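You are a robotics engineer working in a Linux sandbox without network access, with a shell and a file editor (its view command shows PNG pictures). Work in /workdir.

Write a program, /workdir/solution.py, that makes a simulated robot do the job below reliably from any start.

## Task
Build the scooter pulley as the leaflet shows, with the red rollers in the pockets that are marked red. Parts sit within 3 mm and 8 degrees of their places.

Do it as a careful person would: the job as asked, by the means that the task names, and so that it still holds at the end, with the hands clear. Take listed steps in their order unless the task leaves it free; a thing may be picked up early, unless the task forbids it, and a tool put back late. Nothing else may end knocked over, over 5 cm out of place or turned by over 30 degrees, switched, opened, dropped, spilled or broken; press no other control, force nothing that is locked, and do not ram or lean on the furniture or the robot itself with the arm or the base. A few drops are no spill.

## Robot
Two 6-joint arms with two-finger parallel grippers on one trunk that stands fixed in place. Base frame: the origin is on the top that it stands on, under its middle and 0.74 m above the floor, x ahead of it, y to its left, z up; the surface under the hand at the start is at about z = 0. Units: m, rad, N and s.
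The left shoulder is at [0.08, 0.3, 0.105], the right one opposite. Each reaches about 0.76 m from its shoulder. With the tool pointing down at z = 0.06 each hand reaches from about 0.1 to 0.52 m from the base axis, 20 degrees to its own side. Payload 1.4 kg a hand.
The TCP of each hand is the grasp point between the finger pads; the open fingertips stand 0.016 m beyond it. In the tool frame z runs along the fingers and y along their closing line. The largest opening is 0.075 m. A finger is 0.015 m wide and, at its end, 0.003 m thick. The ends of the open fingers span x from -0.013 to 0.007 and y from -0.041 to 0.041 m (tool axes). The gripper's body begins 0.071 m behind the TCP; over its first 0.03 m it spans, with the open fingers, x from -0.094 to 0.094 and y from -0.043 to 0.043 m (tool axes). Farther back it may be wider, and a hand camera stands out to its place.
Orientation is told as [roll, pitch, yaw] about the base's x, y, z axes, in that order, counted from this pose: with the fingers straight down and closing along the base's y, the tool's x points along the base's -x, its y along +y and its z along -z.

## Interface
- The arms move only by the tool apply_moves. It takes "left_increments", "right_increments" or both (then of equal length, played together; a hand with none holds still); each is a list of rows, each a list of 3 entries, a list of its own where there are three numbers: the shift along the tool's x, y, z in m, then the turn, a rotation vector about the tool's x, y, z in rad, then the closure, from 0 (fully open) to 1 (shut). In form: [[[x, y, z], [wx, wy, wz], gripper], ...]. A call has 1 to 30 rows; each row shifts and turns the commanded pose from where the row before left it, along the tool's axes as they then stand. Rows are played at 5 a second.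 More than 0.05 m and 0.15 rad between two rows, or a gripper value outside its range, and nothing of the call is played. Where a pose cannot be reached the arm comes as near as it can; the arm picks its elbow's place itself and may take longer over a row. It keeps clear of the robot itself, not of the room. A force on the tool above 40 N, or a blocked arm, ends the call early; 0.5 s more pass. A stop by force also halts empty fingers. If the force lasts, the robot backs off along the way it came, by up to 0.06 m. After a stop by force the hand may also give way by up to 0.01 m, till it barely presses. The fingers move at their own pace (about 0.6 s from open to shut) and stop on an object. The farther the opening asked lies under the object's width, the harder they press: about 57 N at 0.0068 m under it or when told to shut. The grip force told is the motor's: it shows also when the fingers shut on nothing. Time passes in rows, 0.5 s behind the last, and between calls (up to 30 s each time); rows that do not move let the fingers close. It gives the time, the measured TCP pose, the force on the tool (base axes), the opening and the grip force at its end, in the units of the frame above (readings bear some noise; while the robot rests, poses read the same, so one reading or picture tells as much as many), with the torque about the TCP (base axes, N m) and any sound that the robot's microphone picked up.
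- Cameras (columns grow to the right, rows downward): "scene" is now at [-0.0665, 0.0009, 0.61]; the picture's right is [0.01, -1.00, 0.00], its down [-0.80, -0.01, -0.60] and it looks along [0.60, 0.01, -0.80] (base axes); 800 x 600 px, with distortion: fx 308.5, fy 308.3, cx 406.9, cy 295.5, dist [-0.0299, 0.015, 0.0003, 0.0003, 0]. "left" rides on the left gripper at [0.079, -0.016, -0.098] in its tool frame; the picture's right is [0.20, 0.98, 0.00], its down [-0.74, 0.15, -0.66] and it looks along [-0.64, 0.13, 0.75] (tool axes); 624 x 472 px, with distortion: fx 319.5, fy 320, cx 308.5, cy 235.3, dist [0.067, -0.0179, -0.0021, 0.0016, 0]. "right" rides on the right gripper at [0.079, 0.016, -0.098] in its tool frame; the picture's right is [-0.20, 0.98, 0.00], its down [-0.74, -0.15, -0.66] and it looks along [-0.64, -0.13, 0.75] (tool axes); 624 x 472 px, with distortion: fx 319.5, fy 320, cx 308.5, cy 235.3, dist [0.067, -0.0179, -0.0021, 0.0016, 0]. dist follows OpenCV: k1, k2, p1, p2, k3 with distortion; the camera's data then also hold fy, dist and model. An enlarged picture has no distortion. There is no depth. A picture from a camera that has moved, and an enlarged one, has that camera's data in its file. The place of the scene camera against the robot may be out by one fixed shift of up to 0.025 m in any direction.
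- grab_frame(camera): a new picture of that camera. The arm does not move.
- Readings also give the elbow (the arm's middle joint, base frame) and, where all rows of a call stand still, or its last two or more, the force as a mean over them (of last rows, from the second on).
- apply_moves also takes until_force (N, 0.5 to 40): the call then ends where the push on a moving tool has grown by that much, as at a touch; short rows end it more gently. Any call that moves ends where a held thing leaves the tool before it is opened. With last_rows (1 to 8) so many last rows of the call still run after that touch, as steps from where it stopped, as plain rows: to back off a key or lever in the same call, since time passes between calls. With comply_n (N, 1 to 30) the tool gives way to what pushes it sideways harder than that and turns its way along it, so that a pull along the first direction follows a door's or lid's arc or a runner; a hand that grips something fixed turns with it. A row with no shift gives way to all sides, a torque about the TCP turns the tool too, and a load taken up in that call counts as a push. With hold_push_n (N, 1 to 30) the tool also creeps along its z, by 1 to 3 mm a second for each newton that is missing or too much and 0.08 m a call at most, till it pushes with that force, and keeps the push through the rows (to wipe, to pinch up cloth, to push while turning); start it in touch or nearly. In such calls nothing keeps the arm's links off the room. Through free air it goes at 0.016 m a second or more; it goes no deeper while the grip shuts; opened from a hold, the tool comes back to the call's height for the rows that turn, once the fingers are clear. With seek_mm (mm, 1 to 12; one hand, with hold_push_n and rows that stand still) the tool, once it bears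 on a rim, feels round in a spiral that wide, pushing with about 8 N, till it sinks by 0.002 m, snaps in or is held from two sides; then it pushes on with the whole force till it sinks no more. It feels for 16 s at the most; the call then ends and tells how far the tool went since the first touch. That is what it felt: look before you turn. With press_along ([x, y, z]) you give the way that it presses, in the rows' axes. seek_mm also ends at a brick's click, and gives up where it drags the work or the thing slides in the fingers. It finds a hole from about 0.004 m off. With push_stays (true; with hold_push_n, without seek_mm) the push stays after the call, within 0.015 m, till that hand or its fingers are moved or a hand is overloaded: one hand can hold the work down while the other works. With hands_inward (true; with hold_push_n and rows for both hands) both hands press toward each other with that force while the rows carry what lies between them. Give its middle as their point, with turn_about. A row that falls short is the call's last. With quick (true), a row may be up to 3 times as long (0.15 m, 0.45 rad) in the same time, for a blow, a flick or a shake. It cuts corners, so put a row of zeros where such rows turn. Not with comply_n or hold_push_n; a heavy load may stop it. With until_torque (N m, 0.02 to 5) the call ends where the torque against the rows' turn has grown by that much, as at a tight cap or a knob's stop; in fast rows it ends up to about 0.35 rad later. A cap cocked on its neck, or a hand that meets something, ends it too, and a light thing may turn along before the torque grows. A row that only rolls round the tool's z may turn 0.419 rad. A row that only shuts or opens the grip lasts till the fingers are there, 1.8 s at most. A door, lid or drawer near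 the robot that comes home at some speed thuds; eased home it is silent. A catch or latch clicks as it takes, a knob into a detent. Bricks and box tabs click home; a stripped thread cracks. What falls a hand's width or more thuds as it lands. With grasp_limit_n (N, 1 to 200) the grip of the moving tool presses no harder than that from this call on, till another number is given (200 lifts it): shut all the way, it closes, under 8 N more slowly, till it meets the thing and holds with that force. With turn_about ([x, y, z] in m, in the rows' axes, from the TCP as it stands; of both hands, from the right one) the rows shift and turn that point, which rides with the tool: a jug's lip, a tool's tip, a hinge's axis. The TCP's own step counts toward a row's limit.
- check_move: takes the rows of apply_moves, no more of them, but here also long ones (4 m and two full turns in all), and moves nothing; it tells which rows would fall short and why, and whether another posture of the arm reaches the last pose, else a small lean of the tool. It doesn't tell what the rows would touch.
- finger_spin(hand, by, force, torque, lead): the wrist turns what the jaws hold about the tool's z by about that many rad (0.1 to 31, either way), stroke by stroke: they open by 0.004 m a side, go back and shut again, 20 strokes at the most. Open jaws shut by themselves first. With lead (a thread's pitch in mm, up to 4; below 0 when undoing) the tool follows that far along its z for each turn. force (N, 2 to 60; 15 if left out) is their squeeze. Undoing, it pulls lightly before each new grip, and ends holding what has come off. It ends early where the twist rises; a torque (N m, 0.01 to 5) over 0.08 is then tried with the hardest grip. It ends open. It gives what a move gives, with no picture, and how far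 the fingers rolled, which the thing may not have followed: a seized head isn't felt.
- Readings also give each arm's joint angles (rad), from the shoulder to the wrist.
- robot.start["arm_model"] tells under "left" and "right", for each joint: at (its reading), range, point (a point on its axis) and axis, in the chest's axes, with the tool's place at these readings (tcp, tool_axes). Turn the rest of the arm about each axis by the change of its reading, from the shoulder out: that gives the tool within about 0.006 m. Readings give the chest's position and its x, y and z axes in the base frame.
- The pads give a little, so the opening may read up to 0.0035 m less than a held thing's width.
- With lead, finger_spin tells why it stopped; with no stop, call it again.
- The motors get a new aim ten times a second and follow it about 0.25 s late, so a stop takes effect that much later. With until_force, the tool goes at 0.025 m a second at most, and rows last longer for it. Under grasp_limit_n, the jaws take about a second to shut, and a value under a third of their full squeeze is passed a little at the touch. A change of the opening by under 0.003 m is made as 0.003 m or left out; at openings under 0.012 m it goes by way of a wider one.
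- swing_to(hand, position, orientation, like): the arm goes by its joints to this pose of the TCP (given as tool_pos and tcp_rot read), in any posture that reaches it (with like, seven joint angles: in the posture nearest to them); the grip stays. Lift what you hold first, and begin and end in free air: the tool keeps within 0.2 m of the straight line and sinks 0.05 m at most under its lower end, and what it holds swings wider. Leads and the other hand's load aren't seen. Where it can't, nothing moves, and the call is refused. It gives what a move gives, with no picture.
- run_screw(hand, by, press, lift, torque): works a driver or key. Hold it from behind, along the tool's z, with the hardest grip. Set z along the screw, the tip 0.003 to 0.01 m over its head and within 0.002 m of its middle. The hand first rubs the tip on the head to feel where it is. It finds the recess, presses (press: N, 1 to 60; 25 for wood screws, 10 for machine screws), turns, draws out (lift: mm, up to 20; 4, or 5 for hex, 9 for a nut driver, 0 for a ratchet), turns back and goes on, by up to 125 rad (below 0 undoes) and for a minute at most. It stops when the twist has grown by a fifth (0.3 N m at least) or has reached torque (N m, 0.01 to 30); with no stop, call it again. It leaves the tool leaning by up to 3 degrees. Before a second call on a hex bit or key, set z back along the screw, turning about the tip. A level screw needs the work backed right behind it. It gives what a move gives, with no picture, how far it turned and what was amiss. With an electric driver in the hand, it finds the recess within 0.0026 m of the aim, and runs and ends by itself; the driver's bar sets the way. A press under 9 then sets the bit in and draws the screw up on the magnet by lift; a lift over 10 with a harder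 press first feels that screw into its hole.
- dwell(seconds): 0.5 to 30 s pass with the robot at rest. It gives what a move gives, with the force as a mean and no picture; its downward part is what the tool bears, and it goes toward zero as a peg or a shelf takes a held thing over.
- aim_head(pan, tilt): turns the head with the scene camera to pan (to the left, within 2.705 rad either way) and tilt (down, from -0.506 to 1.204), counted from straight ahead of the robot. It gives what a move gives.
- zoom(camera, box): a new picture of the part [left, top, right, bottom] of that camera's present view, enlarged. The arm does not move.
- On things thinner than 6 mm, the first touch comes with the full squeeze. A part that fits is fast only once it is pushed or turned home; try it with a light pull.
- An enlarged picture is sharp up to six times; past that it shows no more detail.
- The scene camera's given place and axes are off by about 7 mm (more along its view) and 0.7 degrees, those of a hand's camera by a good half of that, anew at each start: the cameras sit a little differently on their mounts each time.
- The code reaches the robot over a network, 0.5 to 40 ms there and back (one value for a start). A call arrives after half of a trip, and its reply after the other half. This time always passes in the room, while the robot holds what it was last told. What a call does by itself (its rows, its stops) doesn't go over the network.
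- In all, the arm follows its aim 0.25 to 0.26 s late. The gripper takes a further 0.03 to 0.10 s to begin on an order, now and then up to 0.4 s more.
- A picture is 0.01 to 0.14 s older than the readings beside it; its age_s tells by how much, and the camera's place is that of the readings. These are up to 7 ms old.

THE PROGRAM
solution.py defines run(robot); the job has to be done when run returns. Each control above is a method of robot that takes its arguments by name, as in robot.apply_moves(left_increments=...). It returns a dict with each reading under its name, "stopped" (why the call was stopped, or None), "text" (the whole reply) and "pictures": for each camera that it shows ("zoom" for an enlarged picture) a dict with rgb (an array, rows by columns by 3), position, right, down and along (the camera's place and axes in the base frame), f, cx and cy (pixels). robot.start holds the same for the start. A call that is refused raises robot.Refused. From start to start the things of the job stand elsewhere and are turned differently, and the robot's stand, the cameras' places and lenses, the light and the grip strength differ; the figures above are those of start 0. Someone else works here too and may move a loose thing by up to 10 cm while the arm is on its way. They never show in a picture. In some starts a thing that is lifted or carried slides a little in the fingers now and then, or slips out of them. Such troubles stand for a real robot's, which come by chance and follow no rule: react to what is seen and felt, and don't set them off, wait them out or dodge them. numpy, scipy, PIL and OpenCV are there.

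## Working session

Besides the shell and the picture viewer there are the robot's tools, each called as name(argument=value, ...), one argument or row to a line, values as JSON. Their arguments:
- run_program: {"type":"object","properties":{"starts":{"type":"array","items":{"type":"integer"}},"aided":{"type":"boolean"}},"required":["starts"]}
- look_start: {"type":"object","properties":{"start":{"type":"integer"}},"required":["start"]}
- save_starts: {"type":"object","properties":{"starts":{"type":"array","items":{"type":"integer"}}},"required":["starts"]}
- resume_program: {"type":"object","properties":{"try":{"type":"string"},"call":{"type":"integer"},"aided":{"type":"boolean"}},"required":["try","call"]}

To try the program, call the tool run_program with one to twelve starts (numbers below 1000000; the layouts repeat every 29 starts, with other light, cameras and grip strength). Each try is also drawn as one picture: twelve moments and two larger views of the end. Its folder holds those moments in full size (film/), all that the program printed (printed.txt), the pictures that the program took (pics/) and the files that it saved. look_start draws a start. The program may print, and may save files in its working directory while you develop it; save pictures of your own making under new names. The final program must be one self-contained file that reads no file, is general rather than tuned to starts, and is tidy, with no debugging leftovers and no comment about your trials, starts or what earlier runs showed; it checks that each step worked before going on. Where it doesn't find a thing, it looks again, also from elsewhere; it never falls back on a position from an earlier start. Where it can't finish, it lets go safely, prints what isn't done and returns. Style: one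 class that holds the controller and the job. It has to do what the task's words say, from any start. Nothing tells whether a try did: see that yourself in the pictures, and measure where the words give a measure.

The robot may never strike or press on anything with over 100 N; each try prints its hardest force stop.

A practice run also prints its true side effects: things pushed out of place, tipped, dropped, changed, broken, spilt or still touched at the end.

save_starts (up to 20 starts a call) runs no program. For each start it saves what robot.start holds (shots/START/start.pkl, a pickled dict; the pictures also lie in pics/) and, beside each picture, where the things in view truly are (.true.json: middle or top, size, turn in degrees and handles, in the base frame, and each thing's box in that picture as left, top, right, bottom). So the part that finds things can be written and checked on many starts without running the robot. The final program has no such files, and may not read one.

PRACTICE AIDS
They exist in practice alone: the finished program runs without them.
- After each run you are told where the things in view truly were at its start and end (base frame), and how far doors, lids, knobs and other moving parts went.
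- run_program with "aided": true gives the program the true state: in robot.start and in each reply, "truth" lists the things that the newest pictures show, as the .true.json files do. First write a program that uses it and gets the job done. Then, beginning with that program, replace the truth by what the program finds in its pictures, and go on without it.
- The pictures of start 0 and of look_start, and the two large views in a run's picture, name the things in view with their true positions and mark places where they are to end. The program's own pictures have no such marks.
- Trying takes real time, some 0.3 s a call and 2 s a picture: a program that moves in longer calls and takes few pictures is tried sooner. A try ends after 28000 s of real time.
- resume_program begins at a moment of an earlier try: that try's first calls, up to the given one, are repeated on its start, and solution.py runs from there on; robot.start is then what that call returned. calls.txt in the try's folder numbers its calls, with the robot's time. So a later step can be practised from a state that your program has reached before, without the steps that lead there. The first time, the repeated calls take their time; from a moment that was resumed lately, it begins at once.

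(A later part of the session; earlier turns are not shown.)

```bash
cd /workdir && cat src/50_room.py && cat dev/tap.py && cat dev/tr.sh dev/mk.sh && ls runs | tail -20
```

```text
# ---------------------------------------------------------------- where the hand truly is
# arm.errors: six joint offsets, six sags per N m, a nudge of the tool and a shift of the arm's foot.

ERROR_SPREADS = np.r_[0.03, 0.012, 0.012, 0.04, 0.04, 0.04, 0.001, 0.002, 0.002, 0.01, 0.01, 0.01,
                      0.004, 0.002, 0.002, 0.008, 0.008, 0.008, 0.02, 0.02, 0.002]
MASSES = ((1, [0, 0, 0.13], 1.47), (2, [0.12, 0, 0.055], 0.98), (3, [0.03, 0, -0.06], 0.47),
          (4, [0, 0, -0.03], 0.4), (5, [0, 0, -0.09], 0.6))


def joint_errors(arm, angles):
    frames = link_frames(arm.name, angles)
    loads = np.zeros(np.shape(angles))
    for link, middle, mass in MASSES:
        at = frames[link][..., :3, :] @ np.r_[middle, 1]
        for k, T in enumerate(frames[:link + 1]):
            loads[..., k] += (np.cross(at - T[..., :3, 3], -9.81 * mass * UP) * T[..., :3, AXES[k]]).sum(-1)
    return arm.errors[:6] + loads * arm.errors[6:12]


def tool_at(arm, angles):
    """The tool's pose in the room when the joints read these angles."""
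    T = forward(arm.name, angles + joint_errors(arm, angles))
    return shifted(nudge(T, arm.errors[12:18]), arm.errors[18:])


def angles_for(arm, T):
    """The readings that put the tool at T in the room, and how far they stay inside the limits."""
    true, room = inverse(arm.name, shifted(T, -arm.errors[18:]) @ inv(nudge(np.eye(4), arm.errors[12:18])))
    angles = true - joint_errors(arm, true - arm.errors[:6])
    return angles, np.minimum(room + 0.05, inverse(arm.name, forward(arm.name, angles))[1])


def calibrated(arm, sights, sheave):
    """The errors that best explain sights of the sheave: pairs of readings and of its pose in the camera."""
    angles = np.array([a for a, _ in sights])

    def misses(errors):
        tools = tool_at(Record(name=arm.name, errors=errors), angles)
        miss = np.array([between(sheave, T @ arm.eye @ seen) for T, (_, seen) in zip(tools, sights)])
        return np.r_[(miss / np.repeat([0.0005, 0.003], 3)).ravel(), errors / ERROR_SPREADS]

    return least_squares(misses, arm.errors, x_scale=ERROR_SPREADS, loss="soft_l1", f_scale=3).x


def lifted(hand, angles, height, tilt=2.0):
    """The angles with the TCP straight above; the tool tilts outward (rad/m), which keeps it in reach."""
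    T = forward(hand, angles)
    T[..., :3, :3] = forward(hand, angles - [0, tilt * height, 0, 0, 0, 0])[..., :3, :3]
    return inverse(hand, shifted(T, height * UP))[0]


def raised(hand, angles, height):
    """The angles with the TCP straight above, and the tool tilted no more than the joints' limits ask."""
    options = np.array([lifted(hand, angles, height, tilt) for tilt in (0, 1, 2, 3)])
    return options[np.argmax(np.minimum(inverse(hand, forward(hand, options))[1], 0.02))]


def run_up(hand, angles, height):
    """Angles a little above, from which every joint has to slide to get back: a joint that sticks can't be aimed."""
    back, J = raised(hand, angles, height) - angles, jacobian(hand, angles)
    least = np.array([0.008, 0.016, 0.01, 0.01, 0.014, 0.01])
    ways = np.r_[1, np.sign(back[1:4]), -np.sign(J[:2, 0] @ J[:2, 4]), -np.sign(angles[5])]
    return angles + np.where(np.abs(back) < least, ways * least, back)


# ---------------------------------------------------------------- keeping clear
# The robot is a set of balls (x, y, z, radius); small things are upright pillars (x, y, top, radius).

LINK_BALLS = ((1, [[0, 0, z, 0.04] for z in (0.06, 0.11, 0.16, 0.21)]),
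              (2, [[0, 0, 0, 0.055], [0.04, 0, 0.05, 0.045]] + [[x, 0, 0.06, 0.04] for x in (0.1, 0.15, 0.2)]),
              (3, [[0, 0, 0, 0.048], [0.06, 0, -0.03, 0.042], [0.065, 0, -0.074, 0.045], [0, 0, -0.074, 0.044]]))
FINGER_BALLS = np.array([[0.5, 1.5, 14.5, 1.5], [-4.6, 1.5, 14.3, 1.5], [-9.7, 1.5, 14, 1.5], [-0.5, 2.3, 5, 2.5],
                         [-9, 2.3, 5, 2.5], [-17, 2.3, 5, 2.5], [-1.5, 3.5, -7, 3.5], [-14, 3.5, -7, 3.5],
                         [-26, 3.5, -7, 3.5], [-4, 7, -24, 7], [-20, 7, -24, 7], [-37, 7, -24, 7], [-62, 9, -41, 8]])


def hand_balls(hand, gap):
    """The balls of the hand in the tool's frame, the fingers first."""
    finger = FINGER_BALLS + [0, 500 * gap, 0, 0]
    body = np.array([[x, max(500 * gap + 10, 28), -58, 19] for x in (-76, -44, -10)])
    rest_of_it = [[-76, 0, -60, 19], [-10, 0, -60, 19], [-44, 0, -90, 36], [-44, 0, -125, 36],
                  [20, -6 * SIDE[hand], -92, 14], [52, -12 * SIDE[hand], -100, 14], [84, -18 * SIDE[hand], -111, 20]]
    return np.r_[finger, finger * [1, -1, 1, 1], body, body * [1, -1, 1, 1], rest_of_it] / 1000


def carried(T, balls):
    """Balls as they ride with poses T."""
    balls = np.asarray(balls, float)
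    middles = balls[:, :3] @ np.swapaxes(T[..., :3, :3], -1, -2) + T[..., None, :3, 3]
    return np.concatenate([middles, np.broadcast_to(balls[:, 3:], middles.shape[:-1] + (1,))], -1)


def arm_balls(arm, angles, gap):
    """The balls of the links and those of the hand, in the room."""
    frames = link_frames(arm.name, angles + arm.errors[:6])
    links = [carried(shifted(frames[link], arm.errors[18:]), balls) for link, balls in LINK_BALLS]
    return np.concatenate(links, -2), carried(tool_at(arm, angles), hand_balls(arm.name, gap))


def off_balls(balls, others):
    apart = np.linalg.norm(balls[..., :, None, :3] - others[..., None, :, :3], axis=-1)
    return (apart - balls[..., :, None, 3] - others[..., None, :, 3]).min((-1, -2))


def off_pillars(balls, pillars):
    d = balls[..., None, :3] - pillars[:, :3]
    beside, above = np.hypot(d[..., 0], d[..., 1]) - pillars[:, 3], d[..., 2]
    apart = np.where((beside > 0) & (above > 0), np.hypot(beside, above), np.maximum(beside, above))
    return (apart - balls[..., None, 3]).min((-1, -2))


def off_leaflet(balls, leaflet):
    """Clearance from the leaflet's stand and from the wall behind it."""
    x, y, z = np.moveaxis(apply(inv(leaflet), balls[..., :3]), -1, 0)
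    out = np.stack([np.abs(x) - 0.21, z - 0.265, 0.488 * z - 0.873 * (y + 0.096)])
    stand = np.linalg.norm(np.maximum(out, 0), axis=0) + np.minimum(out.max(0), 0)
    return (np.minimum(stand, 0.11 - y) - balls[..., 3]).min(-1) - 0.005


def in_shade(eye, spots, balls):
    """Which spots the balls hide from the eye."""
    aside = np.linalg.norm(np.cross(balls[..., None, :3] - eye, unit(spots - eye)), axis=-1)
    return (aside < balls[..., 3:] + 0.01).any(-2)


def pillars_round(radius, start, count, top, size):
    return np.c_[arc(radius, top, start, start + 2 * np.pi, count)[1:], np.full(count, size)] / 1000


SHEAVE_PILLARS = np.r_[[[0, 0, 0.0225, 0.052], [0, 0, 0.028, 0.016]], pillars_round(40.5, np.pi / 6, 3, 43, 3),
                       pillars_round(47, np.pi / 6, 3, 43, 3)]
BOARD_PILLARS = np.r_[pillars_round(60, np.pi / 4, 4, 14, 12) - [0, 0.02, 0, 0], [[-0.135, 0.025, 0.008, 0.007]]]
HOLDERS = np.array([[-235, 35, 7, 25]] + [[x + dx, y, 3, 2.5] for x in (-235, -180, -125, 125, 180, 235)
                                          for dx in (-4.5, 0, 4.5) for y in (-93.5, -76.5)]) / 1000


def part_pillars(kind, T):
    if kind is PLATE:
        return carried(T, [[0, 0, 0.003, 0.046], [0, 0, 0.015, 0.013]])
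    corners = kind.shape.faces.reshape(-1, 3) @ T[:3, :3].T
    return np.r_[T[:3, 3] + corners[:, 2].max() * UP, np.hypot(*corners[:, :2].T).max()][None]


def beside_pillars(points, pillars):
    return (np.linalg.norm(points[:, None, :2] - pillars[:, :2], axis=-1) - pillars[:, 3]).min(1)


def resampled(points, lengths, count):
    """Points at even steps along a line whose pieces have these lengths."""
    run = np.r_[0, np.cumsum(lengths + 1e-9)]
    return np.array([np.interp(np.linspace(0, run[-1], count), run, column) for column in points.T]).T


def open_route(board, pillars, start, end, size):
    """A way, seen from above, that keeps a part of this size over bare board wherever it can."""
    low, high = np.minimum(start, end) - 0.12, np.maximum(start, end) + 0.12
    cells = np.r_[[start, end], np.mgrid[low[0]:high[0]:0.004, low[1]:high[1]:0.004].reshape(2, -1).T]
    risk = 1 + 10 * (1 - beside_pillars(cells, pillars) / (size + 0.015)).clip(0, 1) ** 2
    risk += 5 * ~on_board(board, np.insert(cells, 2, BOARD_TOP, 1), -0.04)
    tree = KDTree(cells)
    links = tree.sparse_distance_matrix(tree, 0.0092, output_type="coo_matrix")
    links.data *= risk[links.row] + risk[links.col]
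    onward, way = dijkstra(links, indices=1, return_predecessors=True)[1], [0]
    while way[-1] != 1:
        way.append(onward[way[-1]])
    return gaussian_filter1d(cells[[0] * 4 + way + [1] * 4], 1.0, axis=0)


def bearing_load(arm, angles, load, places):
    """Angles that bring a point of the tool's frame to places.

    The wrist's posture is as in the angles given, but tilted outward where the reach asks for that.
    """
    angles = np.array(np.broadcast_to(angles, places.shape[:-1] + (6,)))
    for _ in range(10):
        T = tool_at(arm, angles)
        T[..., :3, 3] = places - T[..., :3, :3] @ load
        solved, room = angles_for(arm, T)
        angles[..., 0] = solved[..., 0]
        angles[..., 1] -= 0.4 * (solved[..., 3] - HIGHEST[3] + 0.04).clip(0)
    return solved, room


def eased(count):
    """Shares of the way, row by row, for a move that starts and ends gently."""
    return (1 - np.cos(np.pi * np.arange(1, count + 1) / count))[:, None] / 2


def curve(start, via, end, shares):
    """Angles on the parabola that runs from start through via to end."""
    return start + shares * (end - start) + 4 * shares * (1 - shares) * (via - (start + end) / 2)[..., None, :]


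def paced(hand, start, end, stride, via=None):
    """The fewest rows of angles from start to end in which no step is longer than stride or turns too far."""
    via = (start + end) / 2 if via is None else via
    for count in range(2, 200):
        angles = curve(start, via, end, eased(count))
        T = forward(hand, np.r_[[start], angles])
        turns = turn_between(T[1:], T[:-1])
        if np.linalg.norm(np.diff(T[:, :3, 3], axis=0), axis=1).max() < stride and turns.max() < 0.14:
            break
    return angles


# ---- development tap
import pickle, time, traceback
np.set_printoptions(precision=2,suppress=True,linewidth=200)
LOG=[];FITS=[]
class Tap:
    def __init__(s,robot):
        s._r=robot;s.start=robot.start;s.Refused=robot.Refused;s.n=0;s._keep('start',{},robot.start)
    def _keep(s,name,kw,r):
        rr={k:v for k,v in r.items() if k!='pictures'};rr['pictures']={}
        for k,p in r['pictures'].items():
            p['call']=s.n
            rr['pictures'][k]={**p,'rgb':cv2.imencode('.jpg',p['rgb'][...,::-1],[cv2.IMWRITE_JPEG_QUALITY,95,cv2.IMWRITE_JPEG_SAMPLING_FACTOR,cv2.IMWRITE_JPEG_SAMPLING_FACTOR_444])[1]}
        LOG.append(dict(name=name,kw=kw,r=rr))
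    def __getattr__(s,name):
        def f(**kw):
            s.n+=1
            try: r=getattr(s._r,name)(**kw)
            except s.Refused as e: print(f'[{s.n}] REFUSED',name,str(e)[:200]);LOG.append(dict(name=name,kw=kw,r=None));raise
            s._keep(name,kw,r)
            odd=[l for l in r['text'].split('\n') if not l.startswith(('clock','left_','right_','chest','head pan','left joints allow','right joints allow'))]
            if name not in('zoom','grab_frame') and (odd or r['stopped']): say('ROBOT',name,odd)
            return r
        return f
_view_of=view_of
def view_of(p):
    v=_view_of(p);v.call=p.get('call');return v
TRACE=[];_print=print
def say(*a): TRACE.append(f'[{len(LOG)-1}] '+' '.join(str(round(float(x),2) if isinstance(x,(float,np.floating)) else x) for x in a))
def print(*a): say(*a);_print(TRACE[-1][-900:] if 'Traceback' in TRACE[-1] else TRACE[-1][:110])
def note(tag,view,name,seen,**more): FITS.append(dict(tag=tag,call=view.call,name=name,seen=seen,camera=view.camera,screens=view.screens.astype(np.float32)[:40 if tag=='rate' else None],**more))
def tapped(robot,job):
    try: job(Tap(robot))
    except Exception: print(traceback.format_exc())
    finally: open('trace.txt','w').write('\n'.join(TRACE)+'\n');pickle.dump((LOG,FITS),open('log2.pkl','wb'))
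_rate=rate
def rate(view,kind,fit):
    f=_rate(view,kind,fit)
    if view.size[0]<700 and f.length: note('rate',view,kind.name,f.seen,q=f.quality,share=f.share)
    return f
MM=np.array([1e3]*3+[57.3]*3)

def after(name):
    def deco(g):
        f=getattr(PulleyBuilder,name)
        def w(self,*a,**k):
            r=f(self,*a,**k);g(self,r,*a,**k);return r
        setattr(PulleyBuilder,name,w)
    return deco
D=Record(place=None,target=None,q=0,sq=0)
def r1(x): return str((np.asarray(x)).round(1).tolist()).replace(' ','')
def pl(b):
    p=b.plate();return '' if not p else 'plate '+r1(off_seat(p.seat,p.seat.home,p.T)*MM)+' notch '+r1(notch_offset(p.T,D.place)*1e3)
@after('see_sheave')
def _(b,f,view,*a): note('see',view,'sheave',f.seen,q=f.share,share=f.share);D.sq=f.share;D.view=view
@after('see_load')
def _(b,f,arm,view): note('load',view,arm.held.kind.name,f.seen,q=f.quality);D.q=f.quality
@after('pick')
def _(b,r,plan): D.t0=plan.arm.held.T;say('== picked',plan.part.kind.name,plan.arm.name,'' if plan.arm.held.fits else 'RELAY','cost',plan.cost,'gap',b.gap(plan.arm)*1e3,'at',r1(D.t0[:3,3]*1e3),'t',b.state['clock'])
@after('choose_seat')
def _(b,r,arm): D.place,D.target=r
@after('look_in_hand')
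def _(b,r,arm):
    T=arm.held.T;say('  miss',r1(off_seat(D.place,D.target,b.carried_pose(arm))*MM),'q',D.sq,D.q,'held',r1(np.r_[(T-D.t0)[:3,3],rotvec(T[:3,:3]@D.t0[:3,:3].T)]*MM),'SLID'*(arm.held.taken is not D.t0),pl(b))
@after('lower')
def _(b,r,arm,place,target): say('  lower',r,r1(off_seat(place,target,b.carried_pose(arm))*MM),b.state[arm.name+'_contact_force'])
@after('inspect')
def _(b,T,arm,place,*a):
    qs=[f['q'] for f in FITS if f['tag']=='rate' and f['call']==D.view.call]
    note('seat',D.view,place.kind.name,inv(D.view.camera)@b.sheave@T,q=max(qs));say('  seat',seated(place,T),r1(off_seat(place,place.home,T)*MM),D.sq,np.round(qs,2),pl(b))
@after('survey')
def _(b,r): say('survey',' '.join(f'{p.kind.name[:3]}{getattr(p,"quality",0):.2f}' for p in b.lying))
def run(robot): tapped(robot,lambda r:PulleyBuilder(r).build())

@after('skim')
def _(b,w,arm,*a):
    if w is None: say('  noskim')
def where(b,p): return f'{p.kind.name[:3]}{getattr(p,"quality",0):.2f}'+r1((inv(b.sheave)@p.T)[:3,3]*1e3)+f'/{np.degrees(np.arccos(np.clip(p.T[2,2],-1,1))):.0f}'
@after('search')
def _(b,r,kind): say('search',*[where(b,p) for p in b.at_hand(kind)])
@after('sight')
def _(b,r,arm,part): part.quality=max(f['q'] for f in FITS if f['tag']=='rate' and f['call']==len(LOG)-1);say('sight',where(b,part))
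@after('follow_board')
def _(b,r,pull): print('drew board',r1(pull*1e3),'now',r1(b.board[:2,3]*1e3),np.degrees(yaw_of(b.board)))
#!/bin/sh
# tr.sh run start from to
awk -v a=$3 -v b=$4 '{n=substr($1,2)+0} n>=a&&n<=b' /workdir/runs/0$1_start$2/trace.txt | sed 's/ held.*plate/ plate/' | cut -c1-170
#!/bin/sh
cd /workdir; cat src/*.py dev/tap.py "$@" > solution.py; python -m py_compile solution.py
python dev/lint.py
024_start21
024_start22
024_start23
024_start24
024_start25
024_start26
024_start27
024_start28
026_start1
026_start27
027_start1
027_start25
027_start27
027_start56
028_start1
028_start25
028_start27
028_start30
028_start54
028_start56
```

```bash
cd /workdir && cat src/30_vision.py src/40_finding.py | head -470
```

```text
# ---------------------------------------------------------------- pictures

def view_of(picture):
    """A picture with its lens, and the camera's pose as the robot tells it."""
    axes = np.column_stack([picture["right"], picture["down"], picture["along"]])
    told = pose(Rotation.from_matrix(axes).as_matrix(), picture["position"])
    return Record(rgb=picture["rgb"], f=np.array([picture["f"], picture.get("fy", picture["f"])]),
                  centre=np.array([picture["cx"], picture["cy"]]) - PIXEL_MIDDLE,
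                  dist=np.asarray(picture.get("dist", np.zeros(5)), float),
                  size=np.array(picture["rgb"].shape[1::-1]),
                  told=told, camera=told, screens=np.zeros((0, 3, 3)), slopes={}, changes=None)


def project(view, points):
    """Pixels of points that are given in the camera's axes."""
    points = np.asarray(points, float)
    x, y = np.moveaxis(points[..., :2] / np.maximum(points[..., 2:], 1e-3), -1, 0)
    k1, k2, p1, p2, _ = view.dist
    r2 = np.minimum(x * x + y * y, 3.0)
    radial = 1 + k1 * r2 + k2 * r2 * r2
    u = x * radial + 2 * p1 * x * y + p2 * (r2 + 2 * x * x)
    v = y * radial + 2 * p2 * x * y + p1 * (r2 + 2 * y * y)
    return np.stack([u, v], -1) * view.f + view.centre


def rays(view, pixels):
    """Directions, in the camera's axes, of the lines of sight through pixels."""
    flat = (np.reshape(pixels, (-1, 1, 2)) - view.centre) / view.f
    flat = cv2.undistortPoints(flat, np.eye(3), view.dist)[:, 0]
    return np.c_[flat, np.ones(len(flat))]


def onto_level(view, camera, pixels, z):
    """Where the lines of sight through pixels meet the level z."""
    d = rays(view, pixels) @ camera[:3, :3].T
    return camera[:3, 3] + d * ((z - camera[2, 3]) / np.minimum(d[:, 2], -1e-3))[:, None]


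def inside(view, pixels, margin=0.0):
    return np.all((pixels >= margin) & (pixels <= view.size - 1 - margin), -1)


def sample(image, pixels):
    pixels = np.asarray(pixels, np.float32)
    return cv2.remap(image, pixels[..., 0], pixels[..., 1], cv2.INTER_LINEAR, borderMode=cv2.BORDER_REPLICATE)


def slopes(view, blur):
    """How brightness and two hues change along the columns and the rows, in units of the grain."""
    if blur not in view.slopes:
        r, g, b = np.moveaxis(np.log(view.rgb.astype(np.float32) + 25), -1, 0)
        image = cv2.GaussianBlur(np.dstack([(r + 2 * g + b) / 4, 0.8 * (r - b), 0.8 * (r + b - 2 * g)]), (0, 0), blur)
        gx, gy = (cv2.Sobel(image, cv2.CV_32F, i, 1 - i) for i in (1, 0))
        grain = np.median(np.sqrt((gx[::3, ::3] ** 2 + gy[::3, ::3] ** 2).sum(-1))) + 0.02 / blur
        view.slopes[blur] = gx / grain, gy / grain
    return view.slopes[blur]


def hidden(points, faces, slack=0.0006):
    """Which points lie behind a face; all in the camera's axes."""
    out = np.zeros(len(points), bool)
    faces = faces[(faces[:, :, 2] > 0.005).any(1)]
    if not len(faces) or not len(points):
        return out
    a, b, c = faces.transpose(1, 0, 2)
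    sides = np.stack([np.cross(b, c), np.cross(c, a), np.cross(a, b)])
    volume = np.einsum("ij,ij->i", a, sides[0])
    keep = np.abs(volume) > 1e-13
    sides = (sides[:, keep] / volume[keep, None]).astype(np.float32)
    near = (points - slack * unit(points)).astype(np.float32)
    w = sides @ near.T
    return ((w.min(0) > 0) & (w.sum(0) > 1)).any(0)


def silhouette(profile, eye):
    """The lines along which a round body turns away from the eye."""
    far, side = max(np.hypot(eye[0], eye[1]), 1e-6), np.arctan2(eye[1], eye[0])
    (r, z), (dr, dz) = profile[:-1].T, np.diff(profile, axis=0).T
    half = np.arccos(np.clip((dz * r + dr * (eye[2] - z)) / (np.maximum(dz, 1e-9) * far), -1, 1))
    lines = []
    for a in (side + half, side - half):
        for k in range(len(half)):
            if 0 < half[k] < np.pi:
                lines.append([[[q * np.cos(a[k]), q * np.sin(a[k]), h] for q, h in profile[k:k + 2]]])
            if k and half[k] != half[k - 1]:
                lines.append(path(arc(r[k], z[k], a[k - 1], a[k], 24)).lines)
    return lines


def outline(s, eye, step):
    """Points and directions along the lines of a shape, as seen from eye; in the shape's axes."""
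    lines = np.concatenate([s.lines] + [line for profile in s.barrels for line in silhouette(profile, eye)])
    along = lines[:, 1] - lines[:, 0]
    length = np.linalg.norm(along, axis=1)
    ends = np.cumsum(length)
    at = np.arange(step / 2, ends[-1], step)
    i = np.searchsorted(ends, at)
    return lines[i, 1] - along[i] * ((ends[i] - at) / length[i])[:, None], along[i] / length[i, None]


def seen_outline(view, s, T, screens, step):
    """The part of the outline that shows when the shape stands at T in the camera's axes."""
    points, along = outline(s, inv(T)[:3, 3], step)
    there = apply(T, points)
    keep = inside(view, project(view, there), 4) & (there[:, 2] > 0.02)
    keep &= np.linalg.norm(np.cross(unit(there), along @ T[:3, :3].T), axis=1) > 0.25
    keep[keep] = ~hidden(there[keep], apply(T, s.faces))
    if screens is not None:
        keep[keep] = ~hidden(there[keep], screens)
    return points[keep], along[keep]


def pixels_and_normals(view, T, points, along):
    pixels = project(view, apply(T, points))
    tangent = unit(project(view, apply(T, points + 1e-4 * along)) - pixels)
    return pixels, np.c_[tangent[:, 1], -tangent[:, 0]]


def edge_strength(view, blur, pixels, normals):
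    """How much the picture looks like an edge across the normals, in units of the grain."""
    gx, gy = (sample(g, pixels) for g in slopes(view, blur))
    nx, ny = normals[..., :1, None], normals[..., 1:, None]
    across = np.linalg.norm(gx * nx + gy * ny, axis=-1)
    lengthwise = np.linalg.norm(gx * ny - gy * nx, axis=-1)
    return np.maximum(across - lengthwise, 0)


def edge_peaks(view, blur, pixels, normals, reach):
    """Offsets of the edges along each normal, and their weights."""
    offsets = np.linspace(-reach, reach, 41)
    e = edge_strength(view, blur, pixels[:, None] + offsets[None, :, None] * normals[:, None], normals)
    left, mid, right = e[:, :-2], e[:, 1:-1], e[:, 2:]
    peak = (mid >= left) & (mid > right)
    bend = np.where(peak, 2 * mid - left - right, 1)
    at = offsets[1:-1] + np.where(peak, (right - left) / (2 * bend), 0) * (offsets[1] - offsets[0])
    return at, peak * mid ** 2 / (mid ** 2 + 4) * np.sqrt(np.minimum(mid, 25) / 4)


def fit_pose(view, s, T, prior, screens=None, spreads=(0.0012, 0.0007, 0.0004, 0.00025), step=0.0008):
    """Moves a shape from T (camera's axes) till its lines lie on the picture's edges.

    prior is the information matrix of a nudge from T. The result holds the pose, the
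    length of the outline that shows and the share of it that found an edge.
    """
    start = T
    scale = view.f[0] / T[2, 3]
    for spread in spreads:
        sigma = max(spread * scale, 0.7)
        blur = 1.0 if sigma < 2.2 else 1.6 if sigma < 5 else 3.0
        points, along = seen_outline(view, s, T, screens, step)
        if len(points) < 12:
            return Record(T=start, length=0.0, share=0.0)
        pixels, normals = pixels_and_normals(view, T, points, along)
        at, weight = edge_peaks(view, blur, pixels, normals, 3.5 * sigma)
        J = np.stack([((project(view, apply(nudge(T, d), points)) - pixels) * normals).sum(1) / 1e-5
                      for d in 1e-5 * np.eye(6)], 1)
        off, d = between(start, T), np.zeros(6)
        for _ in range(8):
            gap = at - (J @ d)[:, None]
            w = weight * np.exp(-0.5 * (gap / sigma) ** 2)
            total = w.sum(1)
            trust = total / (total + 0.25)
            pull = (w * gap).sum(1) / (total + 1e-9)
            info = (J.T * trust) @ J / (EDGE_NOISE * sigma) ** 2
            d += np.linalg.solve(info + prior, J.T @ (trust * pull) / (EDGE_NOISE * sigma) ** 2 - prior @ (off + d))
        T = nudge(T, d)
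    return Record(T=T, length=len(points) * step, share=float(trust.mean()))


def loose(shift, turn):
    """Information matrix for spreads of a shift (m) and a turn (rad); each one number or three."""
    return np.diag(1 / np.r_[np.broadcast_to(shift, 3), np.broadcast_to(turn, 3)] ** 2)


def edge_maps(view, blur):
    """For twelve directions of the normal, how edge-like each pixel is, from 0 to 1."""
    if ("maps", blur) not in view.slopes:
        gx, gy = slopes(view, blur)
        xx, xy, yy = (gx * gx).sum(-1), (gx * gy).sum(-1), (gy * gy).sum(-1)
        turns = np.arange(12) * np.pi / 12
        across = [np.sqrt(np.abs(c * c * xx + 2 * c * s * xy + s * s * yy))
                  for c, s in zip(np.cos(turns).tolist(), np.sin(turns).tolist())]
        edges = [np.maximum(across[k] - across[k - 6], 0) for k in range(12)]
        view.slopes["maps", blur] = [np.pad((e / (e + 4))[1:-1, 1:-1], 1) for e in edges]
    return view.slopes["maps", blur]


def edge_score(view, pitch, pixels, normals):
    """Mean edge-likeness of an outline (rows) in each of many placings (columns) that lie pitch pixels apart."""
    maps = edge_maps(view, 1.0 if pitch < 1.5 else 1.6 if pitch < 3 else 3.0)
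    turn = np.round(np.arctan2(normals[:, 1], normals[:, 0]) / np.pi * 12).astype(int) % 12
    return sum(sample(maps[k], pixels[turn == k]).sum(0) for k in np.unique(turn)) / len(pixels)


def slide_search(view, s, T, reach, screens=None, step=0.001, grid=0.0005):
    """Slides the outline over the picture, up to reach (m) each way: the best pose and its score."""
    points, along = seen_outline(view, s, T, screens, step)
    if len(points) < 12:
        return T, 0.0
    scale = view.f[0] / T[2, 3]
    pixels, normals = pixels_and_normals(view, T, points, along)
    pitch = max(grid * scale, 1.0)
    line = np.arange(-reach * scale, reach * scale + pitch, pitch)
    shifts = np.stack(np.meshgrid(line, line), -1).reshape(-1, 2)
    score = edge_score(view, pitch, pixels[:, None] + shifts[None], normals)
    sight = unit(rays(view, project(view, T[:3, 3]) + shifts[np.argmax(score)])[0])
    return pose(T[:3, :3], sight * np.linalg.norm(T[:3, 3])), float(score.max())


# ---------------------------------------------------------------- finding things in a picture
# view.camera is the camera's pose in the room, view.screens are the faces known to stand in the way,
# view.changes is a mask, where there is one, of what is new in the scene.

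FLATTERY = 0.12  # what the pulley's own edges add to the quality of a grey part that is fitted on it


def colour_mask(view, colour, distance):
    """The pixels of a colour; a roller's brass core and its pale glint, at that distance, are filled in."""
    if colour not in view.slopes:
        r, g, b = np.moveaxis(np.log(cv2.GaussianBlur(view.rgb.astype(np.float32), (0, 0), 0.7) + 10), -1, 0)
        gaps = np.ones((2 * int(0.0045 * view.f[0] / distance) + 1,) * 2, np.uint8)
        if colour == "red":
            mask = (r - g > 0.62) & (g - b < 0.55 * (r - g))
            mask = cv2.morphologyEx(mask.astype(np.uint8), cv2.MORPH_CLOSE, gaps) & (r - b > 0.35)
        elif colour == "yellow":
            mask = (g - b > 0.78) & (r - g < 0.45 * (g - b))
            mask = cv2.morphologyEx(mask.astype(np.uint8), cv2.MORPH_CLOSE, gaps) & (g - b > 0.4)
        else:
            mask = (b - r > 0.42) & (b - g > 0.2)
        view.slopes[colour] = mask.astype(np.uint8)
    return view.slopes[colour]


def painted(view, faces):
    """The pixels that faces, given in the camera's axes, cover."""
    mask = np.zeros(view.rgb.shape[:2], np.uint8)
    corners = np.round(16 * project(view, faces[(faces[:, :, 2] > 0.005).all(1)])).astype(np.int32)
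    for triangle in corners:
        cv2.fillConvexPoly(mask, triangle, 1, shift=4)
    return mask


def colour_match(view, kind, T):
    """How well, from 0 to 1, a part at T (camera's axes) and the patch of its colour cover each other."""
    body = painted(view, apply(T, kind.shape.faces))
    near = cv2.dilate(body, np.ones((3, 3), np.uint8), iterations=int(0.003 * view.f[0] / T[2, 3]) + 1)
    rows, columns = np.nonzero(near)
    pick = slice(None, None, len(rows) // 1500 + 1)
    rows, columns = rows[pick], columns[pick]
    if len(rows) < 10:
        return 0.0
    coloured, covered = colour_mask(view, kind.colour, T[2, 3])[rows, columns] > 0, body[rows, columns] > 0
    sight, rgb = unit(rays(view, np.c_[columns, rows])), view.rgb[rows, columns] + 10.0
    maybe_hidden, surely_hidden = (hidden(sight * (np.linalg.norm(T[:3, 3]) - share * kind.size), view.screens)
                                   for share in (0.3, 1.1))
    coloured |= covered & (kind is SHOE) & (rgb[:, 2] > 1.1 * rgb[:, 0])
    washed_out = (kind is YELLOW) & (rgb[:, 1] > 240)
    shown = coloured | ~maybe_hidden & ~washed_out & (rgb.max(1) > 50)
    return ((coloured & covered) * (1 - 0.5 * surely_hidden)).sum() / max(((coloured | covered) & shown).sum(), 1)


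def level_prior(T, shift=0.01, height=0.002, tilt=0.01, yaw=0.3):
    """Information, for nudges of T (room's axes), that it stays on its level."""
    turn = np.kron(np.eye(2), T[:3, :3])
    return turn.T @ loose([shift, shift, height], [tilt, tilt, yaw]) @ turn


def level_search(view, s, T, reach, step, grid=0.0007):
    """Shifts a shape on its level (room's axes), up to reach each way: the best score and its pose."""
    into = inv(view.camera)
    points, along = seen_outline(view, s, into @ T, view.screens, step)
    if len(points) < 12:
        return 0.0, T
    scale = view.f[0] / (into @ T)[2, 3]
    grid = max(1.2 / scale, grid)
    line = np.arange(-reach, reach + grid / 2, grid)
    shifts = np.stack(np.meshgrid(line, line, [0]), -1).reshape(-1, 3)
    pixels, normals = pixels_and_normals(view, into @ T, points, along)
    flow = np.stack([project(view, apply(into @ shifted(T, d), points)) - pixels for d in 1e-3 * np.eye(3)], 1) / 1e-3
    score = edge_score(view, grid * scale, pixels[:, None] + shifts @ flow, normals)
    return float(score.max()), shifted(T, shifts[np.argmax(score)])


def fit_in_room(view, s, T, prior, coarse=0.0012):
    """fit_pose for a pose in the room's axes; the result also holds the pose in the camera's axes."""
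    seen = inv(view.camera) @ T
    step = max(0.0008, 1.5 * seen[2, 3] / view.f[0])
    fit = fit_pose(view, s, seen, prior, view.screens, np.geomspace(coarse, 0.00022, 4 + (coarse > 0.0015)), step)
    fit.seen, fit.T = fit.T, view.camera @ fit.T
    return fit


def best_fit(view, s, guesses, reach, keep=3, **level):
    """Fits of the guesses whose outlines suit the picture best after a search on their level."""
    step = max(0.0012, np.ptp(s.faces[..., 0]) / 30)
    ranked = sorted((level_search(view, s, T, reach, step) for T in guesses), key=lambda found: -found[0])
    return [fit_in_room(view, s, T, level_prior(T, **level), 0.0016) for _, T in ranked[:keep]]


def best_slide(view, s, T, reach):
    """A fit for a camera whose own pose is known only roughly."""
    slides = []
    for yaw in np.array([-2, -1, 0, 1, 2]) * (0.02 + reach):
        seen = inv(view.camera) @ T @ pose(rz(yaw))
        slides += [slide_search(view, s, pose(seen[:3, :3], seen[:3, 3] * (1 + more * reach)), reach, None, 0.004, 0.0012)
                   for more in (-1.6, -0.8, 0, 0.8, 1.6)]
    fits = [fit_in_room(view, s, view.camera @ seen, loose(0.02, 0.1), 0.0025)
            for seen, _ in sorted(slides, key=lambda found: -found[1])[:4]]
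    return max(fits, key=lambda fit: fit.share)


def rate(view, kind, fit):
    """Gives a fit its quality: from its edges, and from its colour or else from how much of it shows and is new."""
    fit.quality = fit.share * min(fit.length / (6 * kind.size), 1)
    if kind.colour and fit.length:
        fit.quality = np.sqrt(fit.share) * colour_match(view, kind, fit.seen) ** 2
    elif view.changes:
        body = painted(view.changes, apply(fit.seen, kind.shape.faces))
        fit.quality *= min(1.4 * (body * view.changes.mask).sum() / max(body.sum(), 1), 1)
    return fit


def favourite(fits, lead=1.1):
    """The first of the fits, unless another is better by that factor."""
    best = max(fits, key=lambda fit: fit.quality)
    return best if best.quality > lead * fits[0].quality else fits[0]


def spot(view, kind, pixel, rests, level):
    """The best fit of a part that lies, in any of its ways, on a level at about this pixel."""
    fits = []
    for way in rests:
        middle = onto_level(view, view.camera, pixel, level + way.height)[0]
        guesses = [pose(rz(yaw) @ way.R, middle) for yaw in way.yaws]
        for fit in best_fit(view, kind.shape, guesses, 0.004 if kind.colour else 0.012, height=0.002):
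            rate(view, kind, fit).quality -= 0.04 * (way is not kind.rests[0])
            fits.append(fit)
    return max(fits, key=lambda fit: fit.quality)


def tumbled(view, kind, fit, pixel, level):
    """The fit, or a better one of the part lying askew on that level at about this pixel."""
    leans = [rot(axis) for k in range(1, 6) for axis in arc(0.11 * k, 0, count=6 * k)[1:]]
    tilts = [rot(axis) for tilt in (0.17, 0.45) for axis in arc(tilt, 0, count=7)[1:]]
    for stage in range(3):
        if not 0.3 * kind.enough < fit.quality < 0.65:
            break
        R = fit.T[:3, :3]
        if kind is PLATE:
            turns = R @ spins(60)[:20, :3, :3] if stage else leans @ R
        else:
            turns = [np.eye(3), *tilts, *Rotation.random(0 if stage else 90, 0).as_matrix()] @ R
        heights = level - (kind.shape.faces @ turns[:, 2].T).min((0, 1))
        guesses = [pose(R, onto_level(view, view.camera, pixel, height)[0]) for R, height in zip(turns, heights)]
        reach = 0.004 if stage or kind.colour else 0.4 * kind.size
        fits = best_fit(view, kind.shape, guesses, reach, keep=len(guesses) // 15 + 3, height=0.002, tilt=0.2)
        fit, before = favourite([fit] + [rate(view, kind, other) for other in fits]), fit
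        if fit is before:
            break
        pixel = project(view, fit.seen[:3, 3])
    return fit


def on_board(board, points, margin=0.0):
    return np.all(np.abs(apply(inv(board), points)[..., :2]) < BOARD_HALF + margin, -1)


def board_spots(board, apart, margin=0.0):
    """The middles of cells that cover the board and a margin round it."""
    x, y = (np.linspace(-half, half, 2 * int(np.ceil(2 * half / apart)) + 1)[1::2] for half in BOARD_HALF + margin)
    return apply(board, np.stack(np.meshgrid(x, y, [0]), -1).reshape(-1, 3))


def from_above(view, image, middle, reach, grid):
    """An image as it lies on the level of middle: the cells' places and what they show."""
    line = np.arange(-reach, reach, grid)
    places = middle + np.stack(np.meshgrid(line, line, [0]), -1)[:, :, 0]
    there = apply(inv(view.camera), places)
    pixels = project(view, there)
    return places, sample(image, pixels), inside(view, pixels) & (there[..., 2] > 0.5 * np.abs(there[..., :2]).max(-1))


def peaks(places, score, apart, count):
    """The places of the highest scores that lie some cells apart."""
    top = (score == cv2.dilate(score, np.ones((2 * apart + 1,) * 2, np.uint8))) & (score > 0)
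    return places[top][np.argsort(-score[top])[:count]]


def grey_discs(view, level, count):
    """Places where something grey, of the size of the sheave or the plate, has light wood round it."""
    grid = 0.004
    wood = view.rgb[..., 1].astype(np.float32) - view.rgb[..., 2]
    places, wood, shown = from_above(view, wood, np.array([0.3, 0, level]), 0.7, grid)
    middle = cv2.filter2D(wood, -1, (lambda disc: disc / disc.sum())(cv2.circle(np.zeros((21, 21)), (10, 10), 10, 1, -1)))
    wood = cv2.blur(wood, (5, 5))
    ring = [np.roll(wood, tuple(np.round(d[:2]).astype(int)), (0, 1)) for d in arc(0.072 / grid, 0, count=12)[1:]]
    return peaks(places, (np.percentile(ring, 35, axis=0) - middle).astype(np.float32) * shown, 10, count)


def changed_pixels(before, now):
    """Where two pictures from one spot differ."""
    gain = cv2.GaussianBlur(np.log((now.rgb + np.float32(25)) / (before.rgb + np.float32(25))), (0, 0), 0.7)
    mask = (np.abs(gain - np.median(gain, (0, 1))).max(-1) > 0.13).astype(np.float32)
    return cv2.morphologyEx(mask, cv2.MORPH_CLOSE, np.ones((3, 3)))


def patches(view, size, count):
    """Places at which the view's mask has a patch of about this radius."""
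    grid = 0.002
    places, mask, shown = from_above(view, view.mask, np.array([0.3, 0, BOARD_TOP + 0.015]), 0.7, grid)
    inner, outer = (cv2.GaussianBlur(mask, (0, 0), share * size / grid) for share in (0.55, 1.1))
    return peaks(places, (inner - outer - 0.1) * shown, int(size / grid), count)


def candidates(view, kind, board, margin):
    """Pixels at which such a part may lie on the board or within a margin round it."""
    into = inv(view.camera)
    if kind is PLATE:
        places = grey_discs(view, BOARD_TOP + 0.008, 3)
    elif kind is BOSS:
        cells = board_spots(board, 0.06, margin) + kind.rests[0].height * UP
        cells = cells[inside(view, project(view, apply(into, cells)))]
        found = [level_search(view, kind.shape, pose(None, cell), 0.042, 0.003, 0.0012) for cell in cells]
        places = np.reshape([T[:3, 3] for _, T in sorted(found, key=lambda f: -f[0])], (-1, 3))
    else:
        distance = apply(into, onto_level(view, view.camera, view.size / 2, BOARD_TOP))[0, 2]
        mask = cv2.morphologyEx(colour_mask(view, kind.colour, distance), cv2.MORPH_CLOSE, np.ones((5, 5), np.uint8))
        stats = cv2.connectedComponentsWithStats(mask)[2]
        places = onto_level(view, view.camera, stats[:, :2] + (stats[:, 2:4] - 1) / 2, BOARD_TOP + 0.008)
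        area = stats[:, 4] * (apply(into, places)[:, 2] / view.f[0] / kind.size) ** 2
        places = places[(area > 0.5) & (area < 5)]
    places = places[on_board(board, places, margin) & (unit(view.camera[:3, 3] - places)[:, 2] > 0.4)]
    places = apply(into, places)
    pixels, half = project(view, places), min(kind.size, 0.02) * view.f[0] / places[:, 2:]
    return pixels[inside(view, pixels, half) & ~hidden(places, view.screens, 0.05)]


def marked_pockets(view, seen):
    """Which of the six pockets have a red mark on the rim."""
    marks = apply(seen, arc(0.0495, 0.0244, count=6)[:6])
    r, g, _ = sample(cv2.blur(np.log(view.rgb.astype(np.float32) + 10), (3, 3)), project(view, marks)[None])[0].T
    return [k for k in range(6) if r[k] - g[k] > np.min(r - g) + 0.4]


def find_board(view, sheave):
    """The board's pose; its fixture holds the sheave a little off its middle."""
    guesses = [pose(rz(yaw), sheave[:3, 3]) @ pose(None, [0, 0.02, 0]) for yaw in np.radians(np.arange(0, 360, 1.5))]
    _, T = max((level_search(view, BOARD, T, 0.005, 0.012) for T in guesses), key=lambda found: found[0])
    return fit_in_room(view, BOARD, T, level_prior(T, height=0.003), 0.006)


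def find_leaflet(view, board):
    """The pose of the leaflet's stand, which is behind the board."""
    guesses = [board @ pose(rz(yaw), [x, 0.26, -BOARD_TOP]) for x in np.arange(-0.2, 0.21, 0.04) for yaw in (-0.04, 0, 0.04)]
    _, T = max((level_search(view, LEAFLET, T, 0.025, 0.01) for T in guesses), key=lambda found: found[0])
    return fit_in_room(view, LEAFLET, T, level_prior(T, height=0.003), 0.006)
```

```bash
cd /workdir && sh dev/tr.sh 28 30 330 620 | head -120
```

```text
[333]   miss [0.5,-1.9,28.8,0.0,-0.0,-0.0] q 0.77 0.75 held [0.2,0.0,-0.0,0.0,-0.0,-0.3]  
[337]   miss [0.3,-0.4,28.8,0.1,-0.1,0.0] q 0.78 0.75 held [0.1,0.1,0.1,0.1,0.1,-0.2]  
[342]   seat True [0.3,-0.4,28.2,-0.3,0.0,0.0] 0.74 [0.75 0.75 0.7 ] 
[347] survey gui0.74 gui0.59 gui0.48
[347] search gui0.74[-189.5,26.4,7.5]/0 gui0.59[-193.5,238.8,5.5]/0 gui0.48[-10.9,-140.0,9.3]/101
[351] sight gui0.72[-194.7,26.5,8.6]/0
[353] == picked guide shoe right  cost 0.93 gap 15.1 at [-5.4,-0.0,15.9] t 592.7
[357]   miss [-0.1,-0.2,65.5,-0.4,0.2,0.1] q 0.81 0.81 plate [0.1,-0.3,28.2,-0.6,0.9,0.1] notch [0.1,-0.3,-0.9]
[362]   miss [0.1,0.9,51.8,0.4,-0.0,-0.5] q 0.81 0.83 plate [0.1,-0.4,28.2,-0.4,0.4,-0.5] notch [0.1,-0.8,-0.6]
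[365]   miss [0.3,0.1,52.8,0.3,-0.2,-0.1] q 0.82 0.83 plate [0.0,-0.4,28.2,-0.4,0.5,-0.8] notch [0.0,-1.0,-0.6]
[369]   miss [3.3,-0.2,38.6,0.0,-0.2,2.6] q 0.8 0.8 plate [-0.2,0.2,28.1,-0.0,1.5,-0.6] notch [-0.3,-0.2,-1.5]
[373]   miss [3.4,-0.2,38.5,0.1,0.2,0.8] q 0.82 0.84 plate [-0.1,0.3,28.2,-0.1,1.4,-0.6] notch [-0.1,-0.1,-1.3]
[377]   miss [3.4,-0.2,38.5,0.5,0.3,-0.2] q 0.82 0.78 plate [0.0,0.3,28.3,-0.1,0.9,-0.5] notch [0.0,-0.1,-0.8]
[379]   miss [3.4,-0.2,38.3,0.4,0.2,-0.0] q 0.81 0.82 plate [0.1,0.3,28.4,0.2,0.8,-0.6] notch [0.1,-0.1,-0.6]
[381]   miss [3.3,-0.2,37.6,0.3,-1.0,-0.2] q 0.82 0.79 plate [0.1,0.2,28.5,0.3,0.7,-0.6] notch [0.1,-0.2,-0.5]
[385]   miss [3.4,-0.2,38.6,0.4,1.2,0.0] q 0.83 0.79 plate [0.2,0.2,28.3,-0.1,1.2,-0.8] notch [0.1,-0.4,-1.1]
[389]   miss [3.4,-0.1,38.4,0.6,0.4,-0.1] q 0.81 0.78 plate [0.4,0.2,28.3,-0.0,1.1,-0.7] notch [0.4,-0.3,-1.0]
[393]   miss [3.5,-0.2,38.7,0.7,0.5,-0.0] q 0.82 0.82 plate [0.5,0.3,28.2,0.1,1.5,-0.6] notch [0.5,-0.2,-1.3]
[394]   lower False [2.0,-0.1,43.2,0.4,0.0,-0.1] [-2.1, -2.3, -0.2]
[398]   miss [2.8,1.5,52.7,-0.4,-0.0,1.1] q 0.8 0.83 plate [0.5,0.3,28.1,-0.0,0.5,3.1] notch [0.5,2.5,-0.7]
[401]   miss [-0.1,0.3,52.1,0.3,-0.2,0.1] q 0.81 0.83 plate [2.7,-0.5,29.1,-0.3,-1.3,4.3] notch [2.5,2.6,1.5]
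[402] Setback: the guide shoe can't be brought to its seat as it is held
[402]   noskim
[402]   noskim
[407]   miss [-3.9,2.0,64.8,0.0,0.6,-0.4] q 0.73 0.81 plate [1.1,0.4,28.1,0.8,-0.3,4.1] notch [-1.0,3.7,-1.0]
[412]   miss [0.1,-0.0,53.5,0.1,0.4,0.2] q 0.78 0.76 plate [1.2,0.5,28.1,0.9,-0.5,4.0] notch [-1.1,3.6,-1.2]
[416]   miss [2.4,0.5,38.8,0.2,8.6,-2.0] q 0.76 0.8 plate [1.3,0.5,28.1,1.2,-0.9,4.1] notch [-1.2,3.7,-1.4]
[420]   miss [1.8,0.3,40.0,-1.3,-7.4,-1.6] q 0.7 0.74 plate [0.8,0.4,28.1,1.4,-1.0,4.1] notch [-0.9,3.4,-1.6]
[424]   miss [1.6,0.7,33.9,0.3,11.7,-1.9] q 0.78 0.78 plate [0.9,0.4,28.1,1.3,-0.9,4.2] notch [-0.9,3.6,-1.5]
[424]   lower True [1.6,0.7,33.9,0.3,11.7,-1.9] [-1.6, 3.0, 5.3]
[429]   seat True [3.1,-0.4,35.1,0.6,-2.1,-0.9] 0.76 [0.78 0.78 0.77 0.7  0.67 0.66 0.67] plate [1.1,-0.1,28.0,0.7,-0.9,3.0] notch [-0.5,3.1,-1.2]
[433] sight gui0.76[-186.1,251.1,9.7]/0
[435] == picked guide shoe right RELAY cost 4.64 gap 12.2 at [-4.9,-0.0,11.1] t 743.5
[447] sight gui0.88[-36.3,91.0,7.4]/15
[449] == picked guide shoe right  cost 0.63 gap 15.1 at [-5.1,-0.0,16.3] t 771.6
[449]   noskim
[453]   miss [-3.0,-1.0,72.1,-0.2,-9.6,0.4] q 0.81 0.87 plate [0.4,-0.3,28.2,-0.2,0.6,-0.7] notch [0.4,-0.9,-0.7]
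[456]   miss [0.9,0.9,52.8,0.1,-0.2,-0.1] q 0.82 0.88 plate [0.6,-0.4,28.4,-0.2,-0.1,-1.3] notch [0.6,-1.3,-0.0]
[458]   miss [-0.4,0.6,52.4,0.2,0.3,-0.1] q 0.82 0.88 plate [0.7,-0.4,28.4,-0.2,-0.2,-1.2] notch [0.6,-1.3,0.0]
[462]   miss [2.5,0.3,37.1,1.2,1.7,-0.3] q 0.82 0.75 plate [0.9,-0.4,28.4,-0.2,0.9,-2.5] notch [0.8,-2.2,-0.8]
[464]   miss [1.5,0.1,36.5,-0.4,3.5,0.4] q 0.83 0.71 plate [0.9,-0.4,28.3,-0.3,1.0,-2.6] notch [0.8,-2.3,-0.9]
[466]   miss [2.0,-0.1,37.6,0.3,-2.7,-0.3] q 0.83 0.76 plate [0.9,-0.3,28.2,-0.1,1.3,-2.4] notch [0.8,-2.0,-1.2]
[470]   miss [2.5,0.0,37.6,1.0,0.3,0.5] q 0.83 0.78 plate [0.8,-0.5,28.3,-0.1,1.0,-2.3] notch [0.8,-2.1,-0.9]
[474]   miss [3.2,-0.2,38.7,0.9,-1.2,0.8] q 0.83 0.86 plate [0.7,-0.6,28.3,-0.2,1.1,-2.1] notch [0.7,-2.1,-1.0]
[478]   miss [3.4,-0.2,38.4,0.9,-0.3,0.6] q 0.83 0.76 plate [0.7,-0.7,28.4,-0.3,1.0,-2.1] notch [0.7,-2.2,-0.8]
[480]   miss [3.4,-0.2,38.4,0.8,-0.3,0.5] q 0.83 0.86 plate [0.7,-0.6,28.4,-0.2,1.1,-2.2] notch [0.7,-2.2,-0.9]
[484]   miss [3.5,-0.2,38.3,1.1,0.8,0.8] q 0.82 0.74 plate [0.8,-0.6,28.4,-0.3,1.0,-2.3] notch [0.7,-2.2,-0.8]
[486]   miss [3.5,-0.2,38.1,1.0,0.6,0.5] q 0.82 0.83 plate [0.9,-0.5,28.4,-0.3,1.1,-2.4] notch [0.8,-2.2,-0.8]
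[490]   miss [3.4,-0.1,38.1,1.5,0.6,1.2] q 0.82 0.76 plate [0.8,-0.5,28.4,-0.3,1.1,-2.4] notch [0.7,-2.1,-0.9]
[491]   lower False [0.6,-2.6,41.9,1.3,0.5,0.6] [-4.1, -1.8, -0.3]
[491] Setback: the guide shoe can't be brought to its seat as it is held
[502] sight gui0.88[-68.6,82.4,5.5]/0
[504] == picked guide shoe right  cost 0.64 gap 15.1 at [-4.5,-0.0,16.3] t 853.2
[507]   miss [-2.7,-4.7,68.6,-0.2,-0.2,0.2] q 0.82 0.78 plate [0.6,-0.5,28.4,0.1,0.0,-0.4] notch [-0.7,-0.6,-0.0]
[512]   miss [-0.0,-0.6,51.9,0.0,-0.1,0.3] q 0.81 0.74 plate [0.7,-0.6,28.3,0.0,0.0,-0.3] notch [-0.9,-0.5,-0.2]
[516]   miss [3.2,0.1,34.3,-0.4,0.5,-0.3] q 0.8 0.68 plate [0.7,-0.6,28.3,0.2,0.1,-0.4] notch [-0.8,-0.6,-0.1]
[516]   lower True [3.2,0.1,34.3,-0.4,0.5,-0.3] [1.0, 0.3, 0.4]
[521]   seat True [2.8,-0.2,34.0,0.9,0.9,-0.8] 0.81 [0.75 0.75 0.74 0.83 0.81 0.8  0.77] plate [0.7,-0.6,28.3,0.1,-0.0,-0.1] notch [-0.8,-0.4,-0.2]
[525] sight gui0.80[-1.9,-140.3,8.2]/59
[529] sight gui0.86[0.1,-141.1,8.3]/60
[531] sight gui0.79[-1.2,-140.8,8.3]/60
[534] == picked guide shoe right RELAY cost 4.5 gap 14.4 at [-1.6,-0.0,12.1] t 903.1
[548] sight gui0.85[13.2,102.8,5.2]/90
[550] == picked guide shoe left RELAY cost 5.97 gap 12.2 at [-4.8,-0.0,12.8] t 939.0
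[565] sight gui0.81[-138.1,117.7,7.4]/0
[570] sight gui0.67[-137.3,114.2,8.7]/0
[572] == picked guide shoe right  cost 1.52 gap 15.1 at [-5.4,-0.0,15.4] t 992.1
[576]   miss [-0.9,0.8,65.4,-0.3,1.0,0.2] q 0.8 0.82 plate [0.5,-0.4,28.2,-0.4,0.7,0.2] notch [0.4,-0.3,-0.8]
[580]   miss [0.3,0.4,50.0,0.4,0.2,-0.6] q 0.8 0.82 plate [0.5,-0.5,28.1,-0.3,0.6,-0.5] notch [0.5,-0.9,-0.8]
[584]   miss [3.9,-0.3,34.9,0.9,-3.3,-0.0] q 0.81 0.57 plate [0.5,-0.4,28.1,-0.1,1.3,-0.2] notch [0.5,-0.6,-1.3]
[588]   miss [3.6,-0.4,33.8,0.3,-0.8,0.7] q 0.84 0.72 plate [-0.9,-0.4,28.2,0.2,0.7,-0.0] notch [-0.9,-0.4,-0.8]
[588]   lower True [3.6,-0.4,33.8,0.3,-0.8,0.7] [0.9, -0.2, 2.5]
[593]   seat True [2.7,-0.3,34.5,1.0,0.1,-0.1] 0.82 [0.72 0.72 0.71 0.83 0.8  0.76 0.81] plate [-1.0,-0.4,28.2,0.2,0.1,-0.3] notch [-1.0,-0.5,-0.4]
[596]   seat True [2.9,-0.3,34.4,-1.9,-1.2,-1.3] 0.79 [0.72 0.73 0.72 0.67 0.69 0.63 0.63] plate [-0.9,-0.6,28.3,-0.2,-0.1,-0.4] notch [-0.9,-0.8,-0.2]
[597]   seat True [3.0,0.5,33.8,0.7,0.6,-0.1] 0.79 [0.73 0.73 0.72 0.86 0.86 0.86 0.86] plate [-0.9,-0.6,28.3,-0.2,-0.1,-0.3] notch [-0.9,-0.8,-0.1]
[598]   seat True [2.7,-0.7,32.8,-0.5,-0.7,0.8] 0.79 [0.73 0.73 0.72 0.85 0.87 0.83 0.86] plate [-0.9,-0.6,28.3,-0.2,-0.2,-0.4] notch [-0.9,-0.9,-0.1]
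[598] The pulley is built.
```

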